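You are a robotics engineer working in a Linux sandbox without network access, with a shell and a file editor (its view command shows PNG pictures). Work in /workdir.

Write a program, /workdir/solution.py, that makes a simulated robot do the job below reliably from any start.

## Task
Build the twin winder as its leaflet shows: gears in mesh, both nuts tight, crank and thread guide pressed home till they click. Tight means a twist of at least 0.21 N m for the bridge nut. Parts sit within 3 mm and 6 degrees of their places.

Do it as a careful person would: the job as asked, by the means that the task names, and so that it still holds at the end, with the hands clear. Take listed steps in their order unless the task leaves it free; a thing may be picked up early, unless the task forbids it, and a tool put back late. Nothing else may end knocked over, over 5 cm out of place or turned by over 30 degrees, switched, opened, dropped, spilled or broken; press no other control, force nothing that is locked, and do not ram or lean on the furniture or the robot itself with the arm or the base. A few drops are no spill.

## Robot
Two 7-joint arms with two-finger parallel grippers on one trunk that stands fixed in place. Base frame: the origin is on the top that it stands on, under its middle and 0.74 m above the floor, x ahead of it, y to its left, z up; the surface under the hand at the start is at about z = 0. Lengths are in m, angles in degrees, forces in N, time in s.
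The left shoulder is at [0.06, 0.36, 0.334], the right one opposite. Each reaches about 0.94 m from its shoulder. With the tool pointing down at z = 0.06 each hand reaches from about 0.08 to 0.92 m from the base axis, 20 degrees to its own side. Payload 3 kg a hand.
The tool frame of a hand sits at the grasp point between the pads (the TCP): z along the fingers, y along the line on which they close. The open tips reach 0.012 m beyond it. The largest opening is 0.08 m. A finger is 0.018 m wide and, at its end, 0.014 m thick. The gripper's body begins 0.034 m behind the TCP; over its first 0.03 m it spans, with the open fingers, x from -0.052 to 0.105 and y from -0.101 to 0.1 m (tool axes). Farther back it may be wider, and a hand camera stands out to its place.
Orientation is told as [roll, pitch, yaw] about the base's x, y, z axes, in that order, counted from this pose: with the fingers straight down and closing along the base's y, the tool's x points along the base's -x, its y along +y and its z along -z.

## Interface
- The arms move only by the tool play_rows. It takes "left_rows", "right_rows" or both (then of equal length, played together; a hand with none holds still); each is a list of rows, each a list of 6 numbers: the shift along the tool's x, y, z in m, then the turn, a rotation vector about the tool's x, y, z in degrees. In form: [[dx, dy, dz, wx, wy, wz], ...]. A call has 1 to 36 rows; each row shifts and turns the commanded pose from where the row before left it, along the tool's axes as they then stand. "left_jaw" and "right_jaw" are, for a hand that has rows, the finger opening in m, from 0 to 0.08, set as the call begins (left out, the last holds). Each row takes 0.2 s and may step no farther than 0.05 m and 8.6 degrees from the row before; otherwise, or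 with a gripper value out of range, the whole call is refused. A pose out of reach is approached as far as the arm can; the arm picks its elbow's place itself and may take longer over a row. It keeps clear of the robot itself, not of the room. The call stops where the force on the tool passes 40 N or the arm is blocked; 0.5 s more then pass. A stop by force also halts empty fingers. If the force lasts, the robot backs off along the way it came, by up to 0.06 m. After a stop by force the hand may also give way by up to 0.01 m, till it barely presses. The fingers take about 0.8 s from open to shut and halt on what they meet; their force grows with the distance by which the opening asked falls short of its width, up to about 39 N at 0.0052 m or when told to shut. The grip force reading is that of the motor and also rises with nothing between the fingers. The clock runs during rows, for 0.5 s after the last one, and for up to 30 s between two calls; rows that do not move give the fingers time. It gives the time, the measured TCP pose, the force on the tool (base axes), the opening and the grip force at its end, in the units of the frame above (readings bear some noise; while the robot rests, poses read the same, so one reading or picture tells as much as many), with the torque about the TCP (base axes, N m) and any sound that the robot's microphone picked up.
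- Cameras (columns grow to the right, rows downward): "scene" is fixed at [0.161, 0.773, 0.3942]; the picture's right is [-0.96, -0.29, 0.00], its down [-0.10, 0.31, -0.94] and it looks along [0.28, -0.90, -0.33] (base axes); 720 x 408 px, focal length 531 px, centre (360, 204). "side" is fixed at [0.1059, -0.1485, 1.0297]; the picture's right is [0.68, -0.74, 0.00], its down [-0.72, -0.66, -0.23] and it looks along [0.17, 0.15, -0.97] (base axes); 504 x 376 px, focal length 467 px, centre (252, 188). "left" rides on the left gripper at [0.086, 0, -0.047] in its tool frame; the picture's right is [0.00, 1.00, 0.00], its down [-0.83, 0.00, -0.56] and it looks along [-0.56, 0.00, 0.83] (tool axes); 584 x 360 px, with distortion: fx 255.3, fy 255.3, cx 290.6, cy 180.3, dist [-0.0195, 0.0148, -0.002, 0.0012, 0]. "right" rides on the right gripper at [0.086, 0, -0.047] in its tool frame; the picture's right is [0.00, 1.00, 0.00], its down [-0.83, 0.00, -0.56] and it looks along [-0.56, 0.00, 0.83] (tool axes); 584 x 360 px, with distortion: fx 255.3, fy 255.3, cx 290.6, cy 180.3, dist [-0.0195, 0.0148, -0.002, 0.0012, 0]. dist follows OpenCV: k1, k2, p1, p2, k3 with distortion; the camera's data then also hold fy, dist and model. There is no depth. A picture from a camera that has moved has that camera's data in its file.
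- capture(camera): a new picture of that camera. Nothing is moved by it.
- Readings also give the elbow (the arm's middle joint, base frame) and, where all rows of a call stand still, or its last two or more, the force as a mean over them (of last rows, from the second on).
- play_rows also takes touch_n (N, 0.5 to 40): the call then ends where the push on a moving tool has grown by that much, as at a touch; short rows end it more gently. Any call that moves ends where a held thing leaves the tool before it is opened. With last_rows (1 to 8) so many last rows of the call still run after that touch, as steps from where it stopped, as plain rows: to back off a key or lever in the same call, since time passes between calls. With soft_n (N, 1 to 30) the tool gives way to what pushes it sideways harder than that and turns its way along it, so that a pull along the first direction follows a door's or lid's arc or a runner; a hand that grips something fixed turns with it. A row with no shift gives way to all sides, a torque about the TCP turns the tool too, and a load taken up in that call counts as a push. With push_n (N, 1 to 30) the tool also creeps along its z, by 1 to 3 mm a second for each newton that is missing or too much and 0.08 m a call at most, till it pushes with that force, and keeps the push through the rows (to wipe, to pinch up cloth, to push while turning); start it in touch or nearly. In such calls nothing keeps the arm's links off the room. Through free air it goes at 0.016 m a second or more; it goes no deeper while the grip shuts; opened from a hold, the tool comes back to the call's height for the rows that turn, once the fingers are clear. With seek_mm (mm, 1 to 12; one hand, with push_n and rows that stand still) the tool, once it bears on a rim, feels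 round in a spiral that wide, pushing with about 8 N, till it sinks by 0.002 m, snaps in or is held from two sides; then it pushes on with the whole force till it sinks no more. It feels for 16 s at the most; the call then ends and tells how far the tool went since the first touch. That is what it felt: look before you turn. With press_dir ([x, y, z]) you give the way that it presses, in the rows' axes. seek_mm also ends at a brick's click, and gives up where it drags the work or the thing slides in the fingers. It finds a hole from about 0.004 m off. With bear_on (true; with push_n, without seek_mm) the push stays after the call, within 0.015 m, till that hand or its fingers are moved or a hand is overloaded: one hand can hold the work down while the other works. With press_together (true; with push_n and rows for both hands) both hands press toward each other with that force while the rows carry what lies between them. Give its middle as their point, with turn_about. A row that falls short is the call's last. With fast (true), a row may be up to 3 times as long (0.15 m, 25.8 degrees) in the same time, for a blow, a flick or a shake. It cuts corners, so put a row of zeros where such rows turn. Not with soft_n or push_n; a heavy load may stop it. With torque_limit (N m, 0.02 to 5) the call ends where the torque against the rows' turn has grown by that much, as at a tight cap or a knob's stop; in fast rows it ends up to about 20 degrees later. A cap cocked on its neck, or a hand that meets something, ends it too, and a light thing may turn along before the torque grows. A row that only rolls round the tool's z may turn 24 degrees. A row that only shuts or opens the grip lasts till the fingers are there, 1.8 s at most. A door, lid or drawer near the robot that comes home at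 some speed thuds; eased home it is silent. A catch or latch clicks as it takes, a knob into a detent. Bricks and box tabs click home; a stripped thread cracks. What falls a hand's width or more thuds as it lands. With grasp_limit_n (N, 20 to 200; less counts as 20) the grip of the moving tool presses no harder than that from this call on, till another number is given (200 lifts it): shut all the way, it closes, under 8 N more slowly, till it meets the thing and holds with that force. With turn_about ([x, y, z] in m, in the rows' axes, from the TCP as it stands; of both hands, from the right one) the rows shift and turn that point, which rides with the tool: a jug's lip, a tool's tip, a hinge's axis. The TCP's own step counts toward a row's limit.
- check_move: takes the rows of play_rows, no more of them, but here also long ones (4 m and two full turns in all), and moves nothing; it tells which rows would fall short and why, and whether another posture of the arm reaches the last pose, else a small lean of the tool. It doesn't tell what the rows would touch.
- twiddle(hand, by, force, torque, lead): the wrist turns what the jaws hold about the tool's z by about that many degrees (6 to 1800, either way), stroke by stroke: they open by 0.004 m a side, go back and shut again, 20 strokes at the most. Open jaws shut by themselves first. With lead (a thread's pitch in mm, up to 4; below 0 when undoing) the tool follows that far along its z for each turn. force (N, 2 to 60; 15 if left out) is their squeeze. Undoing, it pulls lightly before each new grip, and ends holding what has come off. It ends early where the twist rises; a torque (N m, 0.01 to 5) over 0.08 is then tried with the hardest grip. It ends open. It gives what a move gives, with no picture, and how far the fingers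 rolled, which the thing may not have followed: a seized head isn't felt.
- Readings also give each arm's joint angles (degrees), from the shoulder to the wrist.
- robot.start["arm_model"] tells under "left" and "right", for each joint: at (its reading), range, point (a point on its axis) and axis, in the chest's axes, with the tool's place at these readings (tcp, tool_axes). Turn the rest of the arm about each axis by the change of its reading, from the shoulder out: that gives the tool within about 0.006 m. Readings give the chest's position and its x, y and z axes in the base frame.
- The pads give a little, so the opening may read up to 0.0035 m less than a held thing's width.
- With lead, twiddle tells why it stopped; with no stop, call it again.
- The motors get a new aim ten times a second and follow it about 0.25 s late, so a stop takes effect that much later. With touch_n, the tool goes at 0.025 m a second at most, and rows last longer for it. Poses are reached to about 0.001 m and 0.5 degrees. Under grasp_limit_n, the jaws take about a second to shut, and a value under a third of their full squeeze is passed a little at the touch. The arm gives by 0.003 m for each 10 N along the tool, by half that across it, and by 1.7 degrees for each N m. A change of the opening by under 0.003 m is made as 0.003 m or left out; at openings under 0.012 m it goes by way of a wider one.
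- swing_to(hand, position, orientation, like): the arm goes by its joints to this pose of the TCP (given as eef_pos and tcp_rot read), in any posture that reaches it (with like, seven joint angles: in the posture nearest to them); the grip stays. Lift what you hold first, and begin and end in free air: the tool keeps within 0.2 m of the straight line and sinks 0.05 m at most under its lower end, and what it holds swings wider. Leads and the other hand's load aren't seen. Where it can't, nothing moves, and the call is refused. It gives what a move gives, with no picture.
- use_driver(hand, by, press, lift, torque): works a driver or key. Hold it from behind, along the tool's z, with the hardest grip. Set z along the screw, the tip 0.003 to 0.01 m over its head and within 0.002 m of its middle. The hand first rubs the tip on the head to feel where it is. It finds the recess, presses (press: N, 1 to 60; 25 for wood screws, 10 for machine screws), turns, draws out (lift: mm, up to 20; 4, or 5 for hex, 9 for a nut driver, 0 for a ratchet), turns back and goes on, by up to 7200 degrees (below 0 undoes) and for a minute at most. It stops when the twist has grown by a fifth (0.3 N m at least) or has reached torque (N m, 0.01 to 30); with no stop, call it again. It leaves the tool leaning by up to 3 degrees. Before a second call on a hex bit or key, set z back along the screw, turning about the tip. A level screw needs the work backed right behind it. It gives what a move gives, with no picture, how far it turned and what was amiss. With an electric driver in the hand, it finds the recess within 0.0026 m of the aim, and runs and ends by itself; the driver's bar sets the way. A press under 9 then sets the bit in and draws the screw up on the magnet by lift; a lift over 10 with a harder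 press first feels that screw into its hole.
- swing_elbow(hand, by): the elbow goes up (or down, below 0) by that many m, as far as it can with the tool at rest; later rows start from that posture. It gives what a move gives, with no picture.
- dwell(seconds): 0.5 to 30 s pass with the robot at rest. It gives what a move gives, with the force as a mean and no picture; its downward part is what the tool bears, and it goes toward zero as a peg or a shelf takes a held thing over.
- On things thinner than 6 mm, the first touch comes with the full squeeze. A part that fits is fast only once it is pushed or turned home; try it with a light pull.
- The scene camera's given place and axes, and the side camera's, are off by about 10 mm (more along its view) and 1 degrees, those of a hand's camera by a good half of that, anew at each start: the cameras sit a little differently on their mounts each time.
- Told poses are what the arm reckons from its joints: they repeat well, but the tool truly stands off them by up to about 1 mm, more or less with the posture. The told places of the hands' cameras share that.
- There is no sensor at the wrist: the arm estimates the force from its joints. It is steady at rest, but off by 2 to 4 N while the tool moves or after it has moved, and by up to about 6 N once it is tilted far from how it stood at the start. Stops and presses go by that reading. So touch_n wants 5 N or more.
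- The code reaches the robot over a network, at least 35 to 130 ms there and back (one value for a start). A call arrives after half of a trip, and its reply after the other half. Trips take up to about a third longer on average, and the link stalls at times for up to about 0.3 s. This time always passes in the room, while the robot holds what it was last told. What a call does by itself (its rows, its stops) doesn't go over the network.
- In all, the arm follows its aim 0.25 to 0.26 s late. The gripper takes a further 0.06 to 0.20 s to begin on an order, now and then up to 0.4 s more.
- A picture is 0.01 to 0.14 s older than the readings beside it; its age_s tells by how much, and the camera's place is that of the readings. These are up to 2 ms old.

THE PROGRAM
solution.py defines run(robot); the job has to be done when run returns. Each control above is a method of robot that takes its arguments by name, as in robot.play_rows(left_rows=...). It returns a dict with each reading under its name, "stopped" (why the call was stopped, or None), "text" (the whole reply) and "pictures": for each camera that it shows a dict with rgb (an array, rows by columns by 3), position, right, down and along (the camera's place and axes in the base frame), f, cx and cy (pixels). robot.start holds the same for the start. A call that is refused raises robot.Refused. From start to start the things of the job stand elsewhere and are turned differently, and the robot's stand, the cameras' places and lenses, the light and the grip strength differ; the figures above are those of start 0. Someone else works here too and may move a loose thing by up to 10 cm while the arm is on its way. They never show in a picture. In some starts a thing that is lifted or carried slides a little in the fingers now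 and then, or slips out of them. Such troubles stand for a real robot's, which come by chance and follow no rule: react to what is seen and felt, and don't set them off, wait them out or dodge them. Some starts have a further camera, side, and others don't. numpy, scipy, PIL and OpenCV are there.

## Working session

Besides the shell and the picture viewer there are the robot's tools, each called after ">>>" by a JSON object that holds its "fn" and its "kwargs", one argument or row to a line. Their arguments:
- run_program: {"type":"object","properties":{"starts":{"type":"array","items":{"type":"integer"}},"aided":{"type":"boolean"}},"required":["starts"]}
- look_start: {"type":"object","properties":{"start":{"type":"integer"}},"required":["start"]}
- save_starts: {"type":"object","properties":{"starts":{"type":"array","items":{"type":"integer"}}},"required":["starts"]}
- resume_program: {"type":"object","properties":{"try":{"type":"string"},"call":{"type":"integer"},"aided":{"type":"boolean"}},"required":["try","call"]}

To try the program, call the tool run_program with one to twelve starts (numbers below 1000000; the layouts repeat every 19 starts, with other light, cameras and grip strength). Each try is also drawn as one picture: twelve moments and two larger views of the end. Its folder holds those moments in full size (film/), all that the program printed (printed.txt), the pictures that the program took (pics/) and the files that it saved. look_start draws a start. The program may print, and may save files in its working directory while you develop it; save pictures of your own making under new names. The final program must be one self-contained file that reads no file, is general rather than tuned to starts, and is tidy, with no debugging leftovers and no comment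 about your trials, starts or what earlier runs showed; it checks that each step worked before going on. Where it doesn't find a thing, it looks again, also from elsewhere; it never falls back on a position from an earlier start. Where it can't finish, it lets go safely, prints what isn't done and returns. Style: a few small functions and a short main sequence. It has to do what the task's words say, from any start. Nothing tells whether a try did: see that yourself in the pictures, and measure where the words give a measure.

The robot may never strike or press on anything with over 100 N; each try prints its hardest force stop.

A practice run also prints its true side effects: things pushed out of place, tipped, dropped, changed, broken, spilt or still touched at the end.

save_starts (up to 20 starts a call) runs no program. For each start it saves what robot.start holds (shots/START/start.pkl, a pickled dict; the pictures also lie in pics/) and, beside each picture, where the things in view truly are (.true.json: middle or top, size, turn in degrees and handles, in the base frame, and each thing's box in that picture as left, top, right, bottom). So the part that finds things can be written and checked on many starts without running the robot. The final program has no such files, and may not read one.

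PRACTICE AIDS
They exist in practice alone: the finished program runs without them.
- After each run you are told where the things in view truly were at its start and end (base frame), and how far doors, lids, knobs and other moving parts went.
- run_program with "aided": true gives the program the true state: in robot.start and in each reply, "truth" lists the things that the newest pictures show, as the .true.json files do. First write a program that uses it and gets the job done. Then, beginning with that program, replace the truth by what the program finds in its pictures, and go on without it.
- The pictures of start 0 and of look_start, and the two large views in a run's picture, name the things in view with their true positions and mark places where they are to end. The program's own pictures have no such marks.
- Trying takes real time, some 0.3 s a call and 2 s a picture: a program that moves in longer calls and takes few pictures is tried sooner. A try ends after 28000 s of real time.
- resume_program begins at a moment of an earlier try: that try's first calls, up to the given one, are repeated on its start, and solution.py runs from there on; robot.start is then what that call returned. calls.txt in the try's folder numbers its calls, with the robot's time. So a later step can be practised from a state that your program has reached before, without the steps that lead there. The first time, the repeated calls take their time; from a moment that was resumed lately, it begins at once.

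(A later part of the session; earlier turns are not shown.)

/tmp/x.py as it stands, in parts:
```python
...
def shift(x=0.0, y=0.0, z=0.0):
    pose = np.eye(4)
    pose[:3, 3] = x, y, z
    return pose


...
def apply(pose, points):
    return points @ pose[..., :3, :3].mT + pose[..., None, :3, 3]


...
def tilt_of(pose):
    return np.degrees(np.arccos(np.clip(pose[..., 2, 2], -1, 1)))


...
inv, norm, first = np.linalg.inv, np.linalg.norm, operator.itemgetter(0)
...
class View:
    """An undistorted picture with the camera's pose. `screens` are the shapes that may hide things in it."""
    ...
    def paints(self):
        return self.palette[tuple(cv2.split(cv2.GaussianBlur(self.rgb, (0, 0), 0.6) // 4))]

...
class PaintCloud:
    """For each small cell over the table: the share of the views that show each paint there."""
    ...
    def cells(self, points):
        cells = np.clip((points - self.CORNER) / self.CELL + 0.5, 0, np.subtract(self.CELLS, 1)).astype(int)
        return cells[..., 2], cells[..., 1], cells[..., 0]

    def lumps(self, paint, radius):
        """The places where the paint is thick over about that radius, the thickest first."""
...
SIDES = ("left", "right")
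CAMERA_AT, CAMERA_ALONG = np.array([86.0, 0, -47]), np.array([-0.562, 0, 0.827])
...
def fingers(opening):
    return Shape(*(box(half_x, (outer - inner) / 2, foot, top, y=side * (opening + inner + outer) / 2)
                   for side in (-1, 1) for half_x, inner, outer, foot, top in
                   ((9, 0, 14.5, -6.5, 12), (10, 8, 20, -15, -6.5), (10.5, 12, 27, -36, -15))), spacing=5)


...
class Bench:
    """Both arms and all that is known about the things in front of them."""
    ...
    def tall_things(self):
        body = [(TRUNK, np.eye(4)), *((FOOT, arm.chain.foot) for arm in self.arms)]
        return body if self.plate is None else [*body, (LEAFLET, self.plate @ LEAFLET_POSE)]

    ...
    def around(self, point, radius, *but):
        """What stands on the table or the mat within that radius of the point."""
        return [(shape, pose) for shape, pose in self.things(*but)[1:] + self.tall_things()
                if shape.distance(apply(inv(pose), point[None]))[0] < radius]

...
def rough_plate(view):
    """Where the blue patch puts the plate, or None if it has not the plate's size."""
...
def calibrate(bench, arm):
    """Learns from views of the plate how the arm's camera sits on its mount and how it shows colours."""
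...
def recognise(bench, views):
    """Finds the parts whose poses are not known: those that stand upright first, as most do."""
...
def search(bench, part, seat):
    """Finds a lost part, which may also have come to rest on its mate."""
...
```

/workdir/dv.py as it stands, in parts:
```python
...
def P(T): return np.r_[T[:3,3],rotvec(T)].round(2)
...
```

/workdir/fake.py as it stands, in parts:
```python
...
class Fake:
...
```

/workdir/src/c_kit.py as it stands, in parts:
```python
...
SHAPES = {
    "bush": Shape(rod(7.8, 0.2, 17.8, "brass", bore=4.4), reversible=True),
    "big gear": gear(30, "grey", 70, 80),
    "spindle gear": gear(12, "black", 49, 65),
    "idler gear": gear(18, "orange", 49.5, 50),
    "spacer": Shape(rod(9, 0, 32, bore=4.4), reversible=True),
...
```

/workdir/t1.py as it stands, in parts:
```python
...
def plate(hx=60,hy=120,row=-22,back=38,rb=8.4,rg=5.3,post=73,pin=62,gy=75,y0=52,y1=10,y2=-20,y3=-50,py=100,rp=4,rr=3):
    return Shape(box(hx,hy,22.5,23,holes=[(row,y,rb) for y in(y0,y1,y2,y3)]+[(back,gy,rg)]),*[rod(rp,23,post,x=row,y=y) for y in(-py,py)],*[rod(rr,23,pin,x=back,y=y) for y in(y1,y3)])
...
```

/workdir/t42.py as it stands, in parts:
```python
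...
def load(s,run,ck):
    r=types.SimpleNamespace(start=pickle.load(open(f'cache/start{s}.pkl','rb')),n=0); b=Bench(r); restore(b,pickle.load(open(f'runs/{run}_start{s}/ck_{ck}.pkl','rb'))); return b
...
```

```bash
cd /workdir && ls runs/051_start105/pics | wc -l; ls runs/051_start105/pics | tail -8; ls runs/051_start105/film; cat src/l_seat.py; cat dv.py; cat fake.py
```

```text
928
992_right.json
992_right.png
994_right.json
994_right.png
996_right.json
996_right.png
998_right.json
998_right.png
00_0s.png
01_54s.png
02_108s.png
03_226s.png
04_354s.png
05_553s.png
06_921s.png
07_1181s.png
08_1456s.png
09_1801s.png
10_2220s.png
11_2636s.png

# ---------------------------------------------------------------- putting a part in its place

NUT_TORQUE, LIGHT_PUSH = 0.26, 7
# Where to aim in one try after another: across the hand camera's view and along it, where it judges less well.
AIMS = np.array(sorted(flat_grid(3)[:, :2], key=lambda aim: norm(aim * [1.9, 1]))) * [0.7, 0.85] - [0, 0.3]


def sight_plate(bench, view, screens):
    """The plate's pose as this view has it."""
    def moved(x, _=None):
        return bench.plate @ shift(*x[:2]) @ turn(z=x[2])

    found = fit(PLATE, [view], moved, [2, 2, 0.5], [5, 3, 2, 2], screens)
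    log("  plate", found)
    return moved(found)


def enter(bench, arm, place, misses):
    """Lowers the load onto its mate till it bears. Tells the pose that the tool has when the load is home."""
    part, entry = arm.load, arm.load.fit.entry
    check_hold(arm)
    arm.move(shift(z=entry + 12) @ bench.plate @ place @ inv(arm.in_hand), wait=1)
    check_hold(arm)
    view = bench.view(arm)
    view.screens += bench.things()[3:]
    sight_load(arm, view, felt=misses > 0)
    plate = sight_plate(bench, view, [(part.shape, arm.tool @ arm.in_hand)])
    shot(bench, view, [(part.shape, arm.tool @ arm.in_hand), (PLATE, plate)])
    home = shift(*turn(z=yaw_of(view.pose))[:2, :2] @ AIMS[misses]) @ plate @ place @ inv(arm.in_hand)
    log("  want", (inv(arm.told_error) @ home)[:3, 3])
    arm.move(arm.lag() @ shift(z=entry + 5) @ home, step=2.5)
    arm.move(*(arm.lag() @ shift(z=height) @ home for height in (entry + 2.5, -4)), step=2.5, touch_n=6)
    log("  height", round((arm.tool - home)[2, 3], 1))
    check_hold(arm)
    if norm((arm.tool - home)[:2, 3]) > 3.5:
        raise Setback(f"the {part.kind} has come down beside its place")
    return home


def mesh(bench, arm, home):
    """Eases a wheel that stands on its neighbour's teeth away from them, and turns it, till it drops in."""
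    tries = [shift(*away * bench.plate[:3, 1]) @ arm.turned(teeth * arm.load.shape.period)
             for away, teeth in ((1.2, 0), (2, 0), (1.6, 0.25), (1.6, -0.25), (1.6, 0.5))]
    for eased in tries:
        if 4 < (arm.tool - home)[2, 3] < 10.5:
            arm.move(shift(z=2) @ arm.tool, shift(z=2) @ eased, step=2.5)
            arm.move(shift(z=-12) @ eased, step=2.5, touch_n=6); log("  height", round((arm.tool - home)[2, 3], 1))


def work_down(arm, home):
    """Twists the load under a push till it sinks no more. Near the seat the push is light, or it would slam home."""
    way, push = arm.load.fit, LIGHT_PUSH
    for _ in range(8):
        before = arm.tool
        arm.move(*(arm.turned(way.twist * side) for side in (1, -1, 1, -1, 0)), step=2, wait=3, push_n=push)
        height, sank = (arm.tool - home)[2, 3], (before - arm.tool)[2, 3] > 0.6
        log("  height", round(height, 1))
        if height < -3.5 or not sank and (height < 6 or push > LIGHT_PUSH):
            return
        push = LIGHT_PUSH if sank else way.push


def insert(bench, arm, landing):
    """Puts the load on its mate, aiming a little aside after each miss."""
    part, seat = arm.load, carry(bench, arm, landing)
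    for misses in range(part.fit.tries):
        home = enter(bench, arm, inv(bench.plate) @ seat, misses)
        if "gear" in part.kind:
            mesh(bench, arm, home)
        if part.fit.push and 0.8 + 2.2 * part.fit.clicks < (arm.tool - home)[2, 3] < part.fit.entry - 1.5:
            work_down(arm, home)
        check_hold(arm)
        height = (arm.tool - home)[2, 3]
        if height < part.fit.started:
            part.pose = shift(z=max(0, height)) @ seat @ turn(z=yaw_of(inv(seat) @ arm.tool @ arm.in_hand))
            return
        if 1.2 < height - part.fit.entry < 8:  # It bore early, so it hangs lower in the fingers than was thought.
            arm.in_hand = inv(arm.tool) @ shift(z=part.fit.entry - height) @ arm.tool @ arm.in_hand
    raise Setback(f"the {part.kind} does not go in")


def height_over(part, seat):
    """How high the part stands over its seat; endless unless it is on its mate."""
    offset = middle_of(part.shape, part.pose) - middle_of(part.shape, seat)
    return offset[2] if norm(offset[:2]) < 2.5 and abs(part.pose[2, 2]) > 0.99 else np.inf


def press(bench, part, seat):
    """Presses on the part with the fingertips, harder if need be, and tells whether it is home."""
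    height = height_over(part, seat)
    arm, tool = come_over(bench, spun(seat @ shift(z=part.fit.face + height + 12) @ FLIP), part.fit.gap)
    for force, slack in ((part.fit.press, 2), (part.fit.press + 7, 3)):
        arm.move(shift(z=-height - 18) @ tool, step=1.3, touch_n=force)
        off = abs((inv(arm.told_error) @ arm.tool - tool)[2, 3] + height)
        log("  pressed", round((inv(arm.told_error) @ arm.tool - tool)[2, 3] + height, 1), arm.heard)
        home = bench.clicked() and off < 4.5 if part.fit.clicks else off < slack
        if home:
            break
        arm.move(shift(z=6) @ arm.tool)
    withdraw(arm)
    return home


def tighten(bench, seat):
    """Runs the nut down till it stops and adds a slow stroke in the hardest grip. Tells whether it took the twist."""
    def set_true():
        return tool @ turn(z=yaw_of(inv(tool) @ arm.tool))

    arm, tool = come_over(bench, spun(seat @ shift(z=21) @ FLIP), 42)
    for _ in range(14):
        arm.move(set_true(), step=3, touch_n=9, jaw=42)
        turning = arm.read(arm.robot.twiddle(hand=arm.side, by=480, force=40, lead=1.25, torque=NUT_TORQUE))
        if arm.gap < 22:  # The fingers have closed on the bare post.
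            withdraw(arm)
            return False
        if not turning:
            break
    tight = arm.stopped_by("torque")
    arm.move(set_true() @ shift(z=3) @ turn(z=-60), step=4, jaw=38)
    arm.move(arm.aim, jaw=0, wait=2)
    end = arm.aim @ turn(z=60)
    if not tight:
        arm.move(end, step=1, torque_limit=NUT_TORQUE)
        tight = arm.stopped_by("torque")
    arm.move(end, step=1)
    arm.move(arm.aim, jaw=38, wait=2)
    withdraw(arm)
    return tight


def on_mate(part, seat, views, screens):
    """The likeliest pose of the part on the way up from its seat."""
    return best_shift(part.shape, seat, views, np.arange(0, part.fit.entry, 0.5)[:, None] * [0, 0, 1], screens)


def is_seen_home(bench, part, seat):
    views, screens = [bench.view(min(bench.arms, key=Arm.parked))], bench.things(part)
    pose = on_mate(part, shift(z=-height_over(part, seat)) @ part.pose, views, screens)
    offset = (best_shift(part.shape, pose, views, 1.5 * flat_grid(7), screens) - seat)[:3, 3]
    log("  seated", round(likeness(part.shape, pose, views, screens), 2), offset)
    return offset[2] < 5 and norm(offset[:2]) < 3.5 and likeness(part.shape, pose, views, screens) > 0.3
import glob,pickle,time,json,sys
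exec(''.join(open(f).read() for f in sorted(glob.glob('/workdir/src/*.py'))))
from dev0 import loadpics,sheet,rect,proj
np.set_printoptions(precision=2,suppress=True,linewidth=170)
def overlay(view,items,centre=None,half=45,k=5,screens=()):
    if centre is None: x0=y0=0; im=view.rgb
    else:
        c=view.project(np.array([centre],float))[0]; x0,y0=int(c[0])-half,int(c[1])-half
        im=cv2.warpAffine(view.rgb,np.float32([[1,0,-x0],[0,1,-y0]]),(2*half,2*half))
    im=cv2.resize(im,None,fx=k,fy=k,interpolation=cv2.INTER_CUBIC)
    for shape,pose in items:
        for u,v in outline_in(view,shape,pose,screens)[1]:
            cv2.circle(im,(int(round((u-x0+.5)*k-.5)),int(round((v-y0+.5)*k-.5))),1 if k>1 else 0,(0,255,255),-1)
    return im
def edgescore(shape,views,pose):
    s=[]
    for v in views:
        _,px,n,_=outline_in(v,shape,pose)
        if len(px):
            g=norm(sample(v.log,(px+.6*n)[None])-sample(v.log,(px-.6*n)[None]),axis=-1)[0]; s.append(np.sqrt(g))
    return np.concatenate(s).mean()
_logf=None
def log(*a):
    global _logf
    import os
    if '/runs/' in os.getcwd():
        if _logf is None or _logf.name!=os.getcwd()+'/log.txt': _logf=open(os.getcwd()+'/log.txt','a')
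        print(*a,file=_logf,flush=True)
    else: print(*a)
def P(T): return np.r_[T[:3,3],rotvec(T)].round(2)
def shot(b,v,items,screens=()):
    cv2.imwrite(f'm{b.robot.n}.jpg',overlay(v,items,k=2,screens=screens)[...,::-1],[cv2.IMWRITE_JPEG_QUALITY,92])
def keep(arm,v):
    pickle.dump(dict(jpg=cv2.imencode('.png',v.rgb)[1],lens=v.lens,pose=v.pose,tool=arm.tool,in_hand=arm.in_hand,kind=arm.load.kind,gap=arm.gap,side=arm.side),open(f'sl_{arm.robot.n}.pkl','wb'))
"offline stand-in for the robot: kinematics only"
from dv import *
class Fake:
    class Refused(Exception): pass
    def __init__(s,n=0):
        s.start=pickle.load(open(f'/workdir/shots/{n}/start.pkl','rb')); s.r=dict(s.start); s.verbose=True
        s.C={h:Arm(s,h).chain for h in SIDES}
    def set(s,h,q):
        T=s.C[h].tools(np.array([q]))[0]; s.r=dict(s.r); s.r[h+'_joint angles']=list(q); s.r[h+'_eef_pos']=T[:3,3]/1000
        s.r[h+'_tcp_rot']=Rotation.from_matrix((T@FLIP)[:3,:3]).as_euler('xyz',degrees=True); return s.r
    def swing_to(s,hand,position,orientation,like):
        if s.verbose: print('swing',hand,(np.array(position)*1000).astype(int),np.array(orientation).astype(int),np.array(like).astype(int))
        return s.set(hand,like)
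    def capture(s,camera): return s.start
```

```bash
cd /workdir && python3 - <<'E'
import glob,re,cv2,numpy as np
fs=sorted(glob.glob('runs/051_start105/pics/*.png'),key=lambda f:int(re.search(r'/(\d+)_[a-z]+\.png',f).group(1)))
ns=[int(re.search(r'/(\d+)_[a-z]+\.png',f).group(1)) for f in fs]
print([(n,f.split('_')[-1][0]) for n,f in zip(ns,fs) if n>560][:70])
E
sed -n 575,640p runs/051_start105/calls.txt | tr '\n' ';'
```

```text
[(567, 'l'), (569, 'l'), (575, 'l'), (586, 'l'), (588, 'l'), (594, 'l'), (608, 'r'), (610, 'r'), (614, 'r'), (632, 'r'), (634, 'r'), (636, 'r'), (638, 'r'), (640, 'r'), (642, 'r'), (644, 'r'), (646, 'r'), (648, 'r'), (650, 'r'), (652, 'r'), (654, 'r'), (656, 'r'), (658, 'r'), (660, 'r'), (662, 'r'), (664, 'r'), (666, 'r'), (668, 'r'), (670, 'r'), (672, 'r'), (677, 'l'), (679, 'l'), (681, 'l'), (683, 'l'), (685, 'l'), (687, 'l'), (689, 'l'), (691, 'l'), (693, 'l'), (695, 'l'), (697, 'l'), (699, 'l'), (701, 'l'), (703, 'l'), (705, 'l'), (707, 'l'), (709, 'l'), (711, 'l'), (713, 'l'), (715, 'l'), (717, 'l'), (719, 'l'), (721, 'l'), (723, 'l'), (725, 'l'), (727, 'l'), (730, 'l'), (732, 'l'), (734, 'l'), (736, 'l'), (740, 'r'), (742, 'r'), (744, 'r'), (746, 'r'), (748, 'r'), (750, 'r'), (752, 'r'), (754, 'r'), (756, 'r'), (758, 'r')]
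575 1458.1 s capture;576 1460.4 s swing_to;577 1460.5 s capture;578 1462.7 s swing_to;579 1462.8 s capture;580 1464.2 s swing_to;581 1464.3 s capture;582 1471.1 s swing_to;583 1471.2 s capture;584 1481.1 s swing_to;585 1481.2 s capture;586 1483.5 s swing_to;587 1483.5 s capture;588 1485.8 s swing_to;589 1485.8 s capture;590 1488.1 s swing_to;591 1488.2 s capture;592 1490.0 s swing_to;593 1490.1 s capture;594 1497.6 s swing_to;595 1497.7 s capture;596 1500.4 s swing_to;597 1500.5 s capture;598 1502.2 s swing_to;599 1502.2 s capture;600 1504.2 s swing_to;601 1504.3 s capture;602 1506.9 s swing_to;603 1507.0 s capture;604 1508.8 s swing_to;605 1508.8 s capture;606 1511.8 s swing_to;607 1511.8 s capture;608 1519.4 s swing_to;609 1519.5 s capture;610 1521.6 s swing_to;611 1521.7 s capture;612 1523.2 s swing_to;613 1523.3 s capture;614 1527.5 s swing_to;615 1530.5 s swing_to;616 1533.6 s swing_to;617 1533.7 s capture;618 1535.3 s swing_to;619 1535.3 s capture;620 1537.4 s swing_to;621 1537.5 s capture;622 1539.5 s swing_to;623 1539.6 s capture;624 1541.3 s swing_to;625 1541.4 s capture;626 1544.0 s swing_to;627 1544.1 s capture;628 1551.7 s swing_to;629 1551.8 s capture;630 1553.6 s swing_to;631 1553.6 s capture;632 1555.1 s swing_to;633 1555.2 s capture;634 1559.8 s swing_to;635 1559.9 s capture;636 1562.2 s swing_to;637 1562.3 s capture;638 1564.5 s swing_to;639 1564.6 s capture;640 1566.8 s swing_to;
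```

```bash
cd /workdir && python3 - <<'E'
import glob,re,cv2,numpy as np
ims=[cv2.imread(f'runs/051_start105/pics/{n}_right.png') for n in (608,610,614,632,634,636,638,640,642)]
cv2.imwrite('/tmp/a.png',np.vstack([np.hstack(ims[i:i+3]) for i in (0,3,6)]))
E
sed -n 530,575p runs/051_start105/calls.txt | tr '\n' ';'; cat runs/051_start105/pics/632_right.json; sed -n '/^class View/,/^def outline_in/p' src/d_see.py
```

```text
530 1357.2 s swing_to;531 1360.0 s swing_to;532 1360.1 s capture;533 1363.1 s play_rows;534 1363.1 s capture;535 1365.6 s play_rows;536 1367.0 s play_rows;537 1369.2 s play_rows;538 1372.3 s swing_to;539 1374.3 s play_rows;540 1374.3 s capture;541 1375.6 s play_rows;542 1378.6 s play_rows;543 1380.1 s play_rows;544 1381.8 s play_rows;545 1387.0 s swing_to;546 1389.0 s play_rows;547 1392.8 s play_rows;548 1394.4 s play_rows;549 1398.9 s swing_to;550 1402.2 s swing_to;551 1404.9 s swing_to;552 1407.5 s swing_to;553 1407.6 s capture;554 1410.4 s play_rows;555 1410.4 s capture;556 1412.9 s play_rows;557 1414.5 s play_rows;558 1416.7 s play_rows;559 1416.7 s capture;560 1420.0 s swing_to;561 1421.8 s swing_to;562 1427.2 s play_rows;563 1433.9 s play_rows;564 1441.8 s play_rows;565 1443.4 s play_rows;566 1445.5 s swing_to;567 1446.8 s swing_to;568 1448.6 s swing_to;569 1450.3 s swing_to;570 1452.1 s swing_to;571 1453.8 s swing_to;572 1455.7 s swing_to;573 1455.8 s capture;574 1458.1 s swing_to;575 1458.1 s capture;{"position": [0.4488, -0.042, 0.2291], "right": [-0.341, -0.9401, 0.0038], "down": [-0.8281, 0.3023, 0.472], "along": [-0.4448, 0.1578, -0.8815], "f": 255.3, "cx": 290.6, "cy": 180.3, "fy": 255.3, "dist": [-0.0195, 0.0148, -0.002, 0.0012, 0], "model": "radial", "age_s": 0.041}class View:
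    """An undistorted picture with the camera's pose. `screens` are the shapes that may hide things in it."""

    def __init__(self, picture, arm):
        self.lens = np.array([[picture["f"], 0, picture["cx"]],
                              [0, picture.get("fy", picture["f"]), picture["cy"]], [0, 0, 1]])
        self.size = picture["rgb"].shape[1::-1]
        maps = cv2.initUndistortRectifyMap(self.lens, np.array(picture.get("dist", np.zeros(5)), float), None,
                                           self.lens, self.size, cv2.CV_32FC1)
        self.rgb = cv2.remap(np.ascontiguousarray(picture["rgb"]), *maps, cv2.INTER_CUBIC,
                             borderMode=cv2.BORDER_REPLICATE)
        self.log = np.log(cv2.GaussianBlur(self.rgb.astype(np.float32), (0, 0), 0.6) + 40)
        self.told = shift(*np.multiply(picture["position"], 1000))
        axes = np.transpose([picture["right"], picture["down"], picture["along"]])
        self.told[:3, :3] = Rotation.from_matrix(axes).as_matrix()
        self.screens = []
        self.correct(arm)

    def correct(self, arm):
        self.pose, self.palette = arm.told_error @ self.told @ arm.mount_error, arm.palette

    def pixels(self, in_camera):
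        return (in_camera @ self.lens.T)[..., :2] / np.maximum(in_camera[..., 2:], 1e-3)

    def project(self, points):
        return self.pixels(apply(inv(self.pose), points))

    def on_level(self, pixels, level):
        rays = np.c_[pixels, np.ones(len(pixels))] @ inv(self.lens).T @ self.pose[:3, :3].T
        return self.pose[:3, 3] + rays * (level - self.pose[2, 3]) / np.minimum(rays[:, 2:], -0.01)

    def paints(self):
        return self.palette[tuple(cv2.split(cv2.GaussianBlur(self.rgb, (0, 0), 0.6) // 4))]

    def blurred(self, image=None):
        """This view with its picture, or another in its place, blurred enough to smooth a gear's teeth."""
        view = copy.copy(self)
        view.log = cv2.GaussianBlur(self.log if image is None else image, (0, 0), 1.6)
        return view

    def shows(self, points, screens=()):
        pixels = self.project(points)
        shown = ((pixels > 4) & (pixels < np.subtract(self.size, 5))).all(-1)
        for shape, pose in [*self.screens, *screens]:
            local = apply(inv(pose), np.r_[points[shown], [self.pose[:3, 3]]])
            shown[shown] = ~shape.hides(local[:-1], local[-1])
        return shown


def sample(image, pixels):
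    """Image values at an array of places that has two leading axes."""
    return cv2.remap(image, pixels.astype(np.float32), None, cv2.INTER_LINEAR, borderMode=cv2.BORDER_REPLICATE)


def palette_for(mat_colour):
    """A table of the likeliest paint for every colour, for a camera that shows the mat in this log colour."""
    colours = np.log(np.indices((64, 64, 64)).transpose(1, 2, 3, 0) * 4 + 41.5) - mat_colour
    colours = colours @ [[1 / 3, 1, 0.5], [1 / 3, -1, 0.5], [1 / 3, 0, -1]]
    return np.argmax([(8 + (((colours - paint[:3]) / paint[3:]) ** 2).sum(-1)) ** -6 / np.prod(paint[3:])
                      for paint in PAINTS.values()], 0).astype(np.uint8)


def outline_in(view, shape, pose, screens=()):
```

View /tmp/a.png

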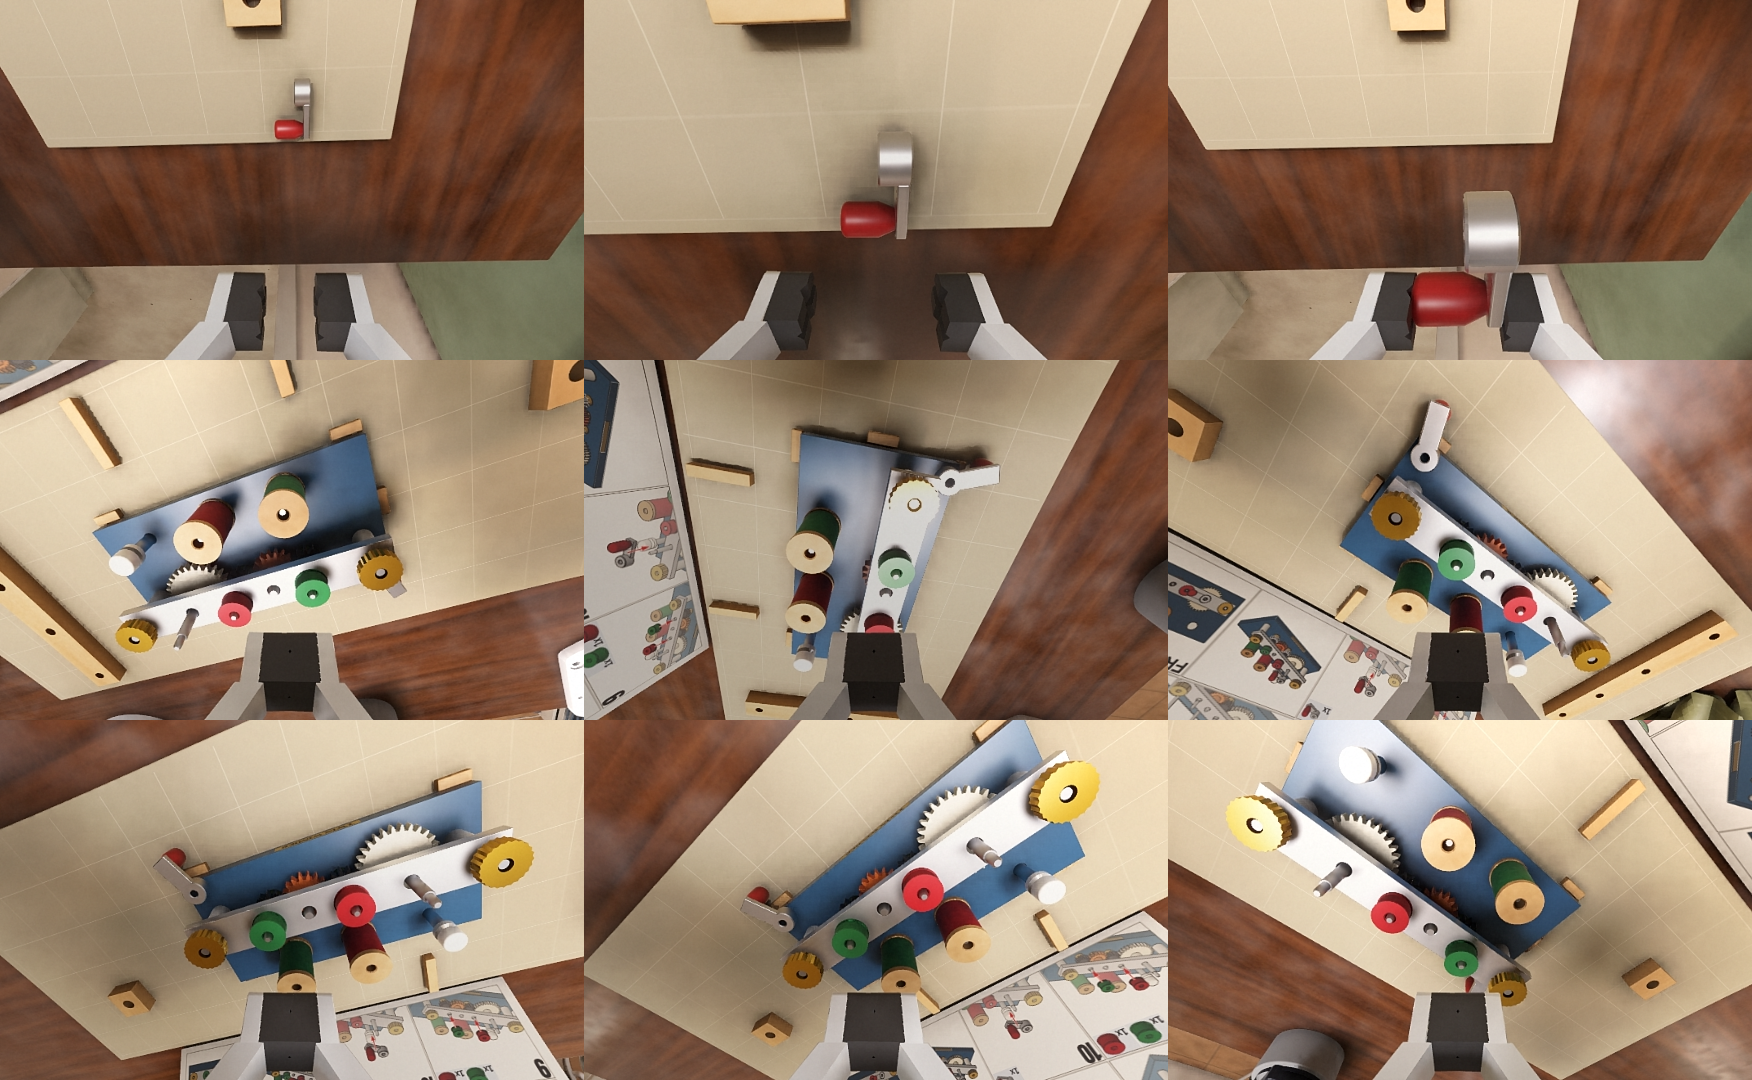

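```bash
cd /workdir && cat > replay.py <<'E'
"offline: rebuild calibration and views from a run's saved pictures"
from fake import *
import re,os
def pics(run):
    out=[]
    for f in glob.glob(f'/workdir/runs/{run}/pics/*.json'):
        n,side=re.search(r'/(\d+)_([a-z]+)\.json',f).groups()
        if side in SIDES and int(n): out.append((int(n),side,f))
    return sorted(out)
CAM=shift(*CAMERA_AT); CAM[:3,:3]=Rotation.from_matrix(np.transpose([[0,1,0],[-.827,0,-.562],[-.562,0,.827]])).as_matrix()
def getview(b,p,gap=0):
    n,side,f=p; d=json.load(open(f)); d['rgb']=cv2.imread(f[:-4]+'png')[...,::-1]
    arm=b.arms[SIDES.index(side)]; v=View(d,arm); v.n=n
    v.screens=[(fingers(gap),v.told@inv(CAM))]+b.tall_things()
    return v
def setup(run):
    b=Bench(Fake(0)); ps=pics(run)
    b.plate=rough_plate(getview(b,ps[0],80)); V=[]
    for arm in b.arms:
        mine=[p for p in ps[1:] if p[1]==arm.side]; it=iter(mine)
        b.look=lambda *a: getview(b,next(it),80)
        V+=calibrate(b,arm)
    del b.look
    return b,ps
E
cat > t61.py <<'E'
from replay import *
b,ps=setup('051_start105'); print(P(b.plate),[P(a.mount_error) for a in b.arms])
for p in b.parts[:-1]: p.pose=b.plate@p.place; p.fitted=True
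for lo,hi in ((632,642),(644,693)):
    V=[getview(b,p) for p in ps if lo<=p[0]<=hi]
    cloud=PaintCloud(V,b.ground); sh=SHAPES['crank']
    for pl in cloud.lumps(sh.paints[0],7.3): print('lump',pl,apply(inv(b.plate),pl[None]),len(b.around(pl,2)))
    b.parts[-1].pose=None
    for s,p,_ in recognise(b,V): print(round(s,2),P(inv(b.plate)@p),tilt_of(p))
    s=cloud.shares[...,sh.paints[0]]
    c=cloud.cells(apply(b.plate,np.array([[-75.,-120,20]]))[0]); print(s[:,c[1]-8:c[1]+9,c[2]-8:c[2]+9].max(0))
E
python3 t61.py
```

```text
[339.21 -19.97   0.     0.     0.     0.09] [array([-1.74, -2.3 ,  1.2 ,  0.18,  0.36,  0.51]), array([-0.9 ,  2.87,  9.49,  0.15, -0.11, -0.38])]
lump [325.    47.5   69.15] [[-14.11  67.5   69.15]] 0
lump [392.5   55.    28.11] [[53.4  74.89 28.11]] 0
0.37 [-12.96 103.84  23.99   0.    -0.   -58.77] 0.0011773532390763025
0.27 [ 9.86 62.55 24.01 -0.   -0.   -2.31] 0.0005122520924832142
0.45 [-23.77  62.41  34.56  93.1   21.22 146.78] 66.02139626848786
0.28 [ 74.33  58.75  32.99 -57.52 -91.14  91.43] 92.03864850901631
[[0 0 0 0 0 0 0 0 0 0 0 0 0 0 0 0 0]
 [0 0 0 0 0 0 0 0 0 0 0 0 0 0 0 0 0]
 [0 0 0 0 0 0 0 0 0 0 0 0 0 0 0 0 0]
 [0 0 0 0 0 0 0 0 0 0 0 0 0 0 0 0 0]
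 [0 0 0 0 0 0 0 0 0 0 0 0 0 0 0 0 0]
 [0 0 0 0 0 0 0 0 0 0 0 0 0 0 0 0 0]
 [0 0 0 0 0 0 0 0 0 0 0 0 0 0 0 0 0]
 [0 0 0 0 0 0 0 0 0 0 0 0 0 0 0 0 0]
 [0 0 0 0 0 0 0 0 0 0 0 0 0 0 0 0 0]
 [0 0 0 0 0 0 0 0 0 0 0 0 0 0 0 0 0]
 [0 0 0 0 0 0 0 0 0 0 0 0 0 0 0 0 0]
 [0 0 0 0 0 0 0 0 0 0 0 0 0 0 0 0 0]
 [0 0 0 0 0 0 0 0 0 0 0 0 0 0 0 0 0]
 [0 0 0 0 0 0 0 0 0 0 0 0 0 0 0 0 0]
 [0 0 0 0 0 0 0 0 0 0 0 0 0 0 0 0 0]
 [0 0 0 0 0 0 0 0 0 0 0 0 0 0 0 0 0]
 [0 0 0 0 0 0 0 0 0 0 0 0 0 0 0 0 0]]
lump [327.5   47.5   72.16] [[-11.61  67.49  72.16]] 0
lump [392.5   52.5   34.09] [[53.4  72.39 34.09]] 0
0.32 [ 13.32  92.04  24.01   0.    -0.   -44.28] 0.0011015996233390587
0.25 [ 13.66  97.05  37.99 -85.71  67.34 -50.6 ] 103.66693978825651
[[ 0  0  0  0  0  0  0  0  0  0  0  0  0  0  0  0  0]
 [ 0  0  0  0  0  0  0  0  0  0  0  0  0  0  0  0  0]
 [ 0  0  0  0  0  0  0  0  0  0  0  0  0  0  0  0  0]
 [ 0  0  0  0  0  0  0  0  0  0  0  0  0  0  0  0  0]
 [ 0  0  0  0  0  0  0  0  0  0  0  0  0  0  0  0  0]
 [ 0  0  0  0  0  0  0  0  0  0  0  0  0  0  0  0  0]
 [ 0  0  0  0  0  0  0  0  0  0  0  0  0  0  0  0  0]
 [ 0  0  0  0  0  0  0  0  0  0  0  0  0  0  0  0  0]
 [ 0  0  0  0  0  0  0  0  0  0  0  0  0  0  0  0  0]
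 [ 0  0  0  0  0  0  0  0  0  0  0  0  0  0  0  0  0]
 [ 0  0  0  0  0  0  0  0  0  0  0  0  0  0  0  0  0]
 [18 18  0  0  0  0  0  0  0  0  0  0  0  0  0  0  0]
 [19 19 19  0  0  0  0  0  0  0  0  0  0  0  0  0  0]
 [19 19 19  0  0  0  0  0  0  0  0  0  0  0  0  0  0]
 [19 19 19 19  0  0  0  0  0  0  0  0  0  0  0  0  0]
 [19 19 19 19 18  0  0  0  0  0  0  0  0  0  0  0 19]
 [19 19 19 18 18  0  0  0  0  0  0  0  0  0  0  0 19]]
```

```bash
cd /workdir && ls tries | head; ls tries | wc -l; cat runs/051_start105/printed.txt | head -20; grep -c "by rows" runs/0[45]*_start*/log.txt | grep -v ":0"; grep -h "REFUSED" runs/04[4-9]*_start*/log.txt runs/050*/log.txt | cut -c1-300 | sed 's/#[0-9]*//' | sort | uniq -c | sort -rn | head -20
```

```text
tries
1
Setback: the idler gear has slipped.
Setback: the big gear is not where it was.
Setback: the big gear is not where it was.
Setback: the crank has slipped.
Setback: the crank is not to be seen.
Setback: the crank is not to be seen.
Setback: the crank is not to be seen.
Setback: the crank is not to be seen.
Setback: the crank is not to be seen.
Setback: the crank is not to be seen.
Setback: the crank is not to be seen.
Setback: the crank is not to be seen.
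Setback: the crank is not to be seen.
Setback: the crank is not to be seen.
Setback: the crank is not to be seen.
Stopped: the crank could not be fitted. Not done: crank
runs/044_start52/log.txt:1
runs/044_start54/log.txt:1
runs/044_start68/log.txt:2
runs/048_start70/log.txt:1
runs/048_start73/log.txt:1
runs/048_start77/log.txt:1
runs/048_start78/log.txt:1
runs/049_start84/log.txt:1
runs/049_start86/log.txt:1
runs/049_start87/log.txt:1
runs/049_start89/log.txt:1
runs/050_start92/log.txt:1
runs/050_start93/log.txt:2
runs/050_start95/log.txt:1
runs/050_start96/log.txt:1
runs/050_start97/log.txt:1
runs/050_start98/log.txt:1
     19      swing_to REFUSED it found no way there; nothing moved
```

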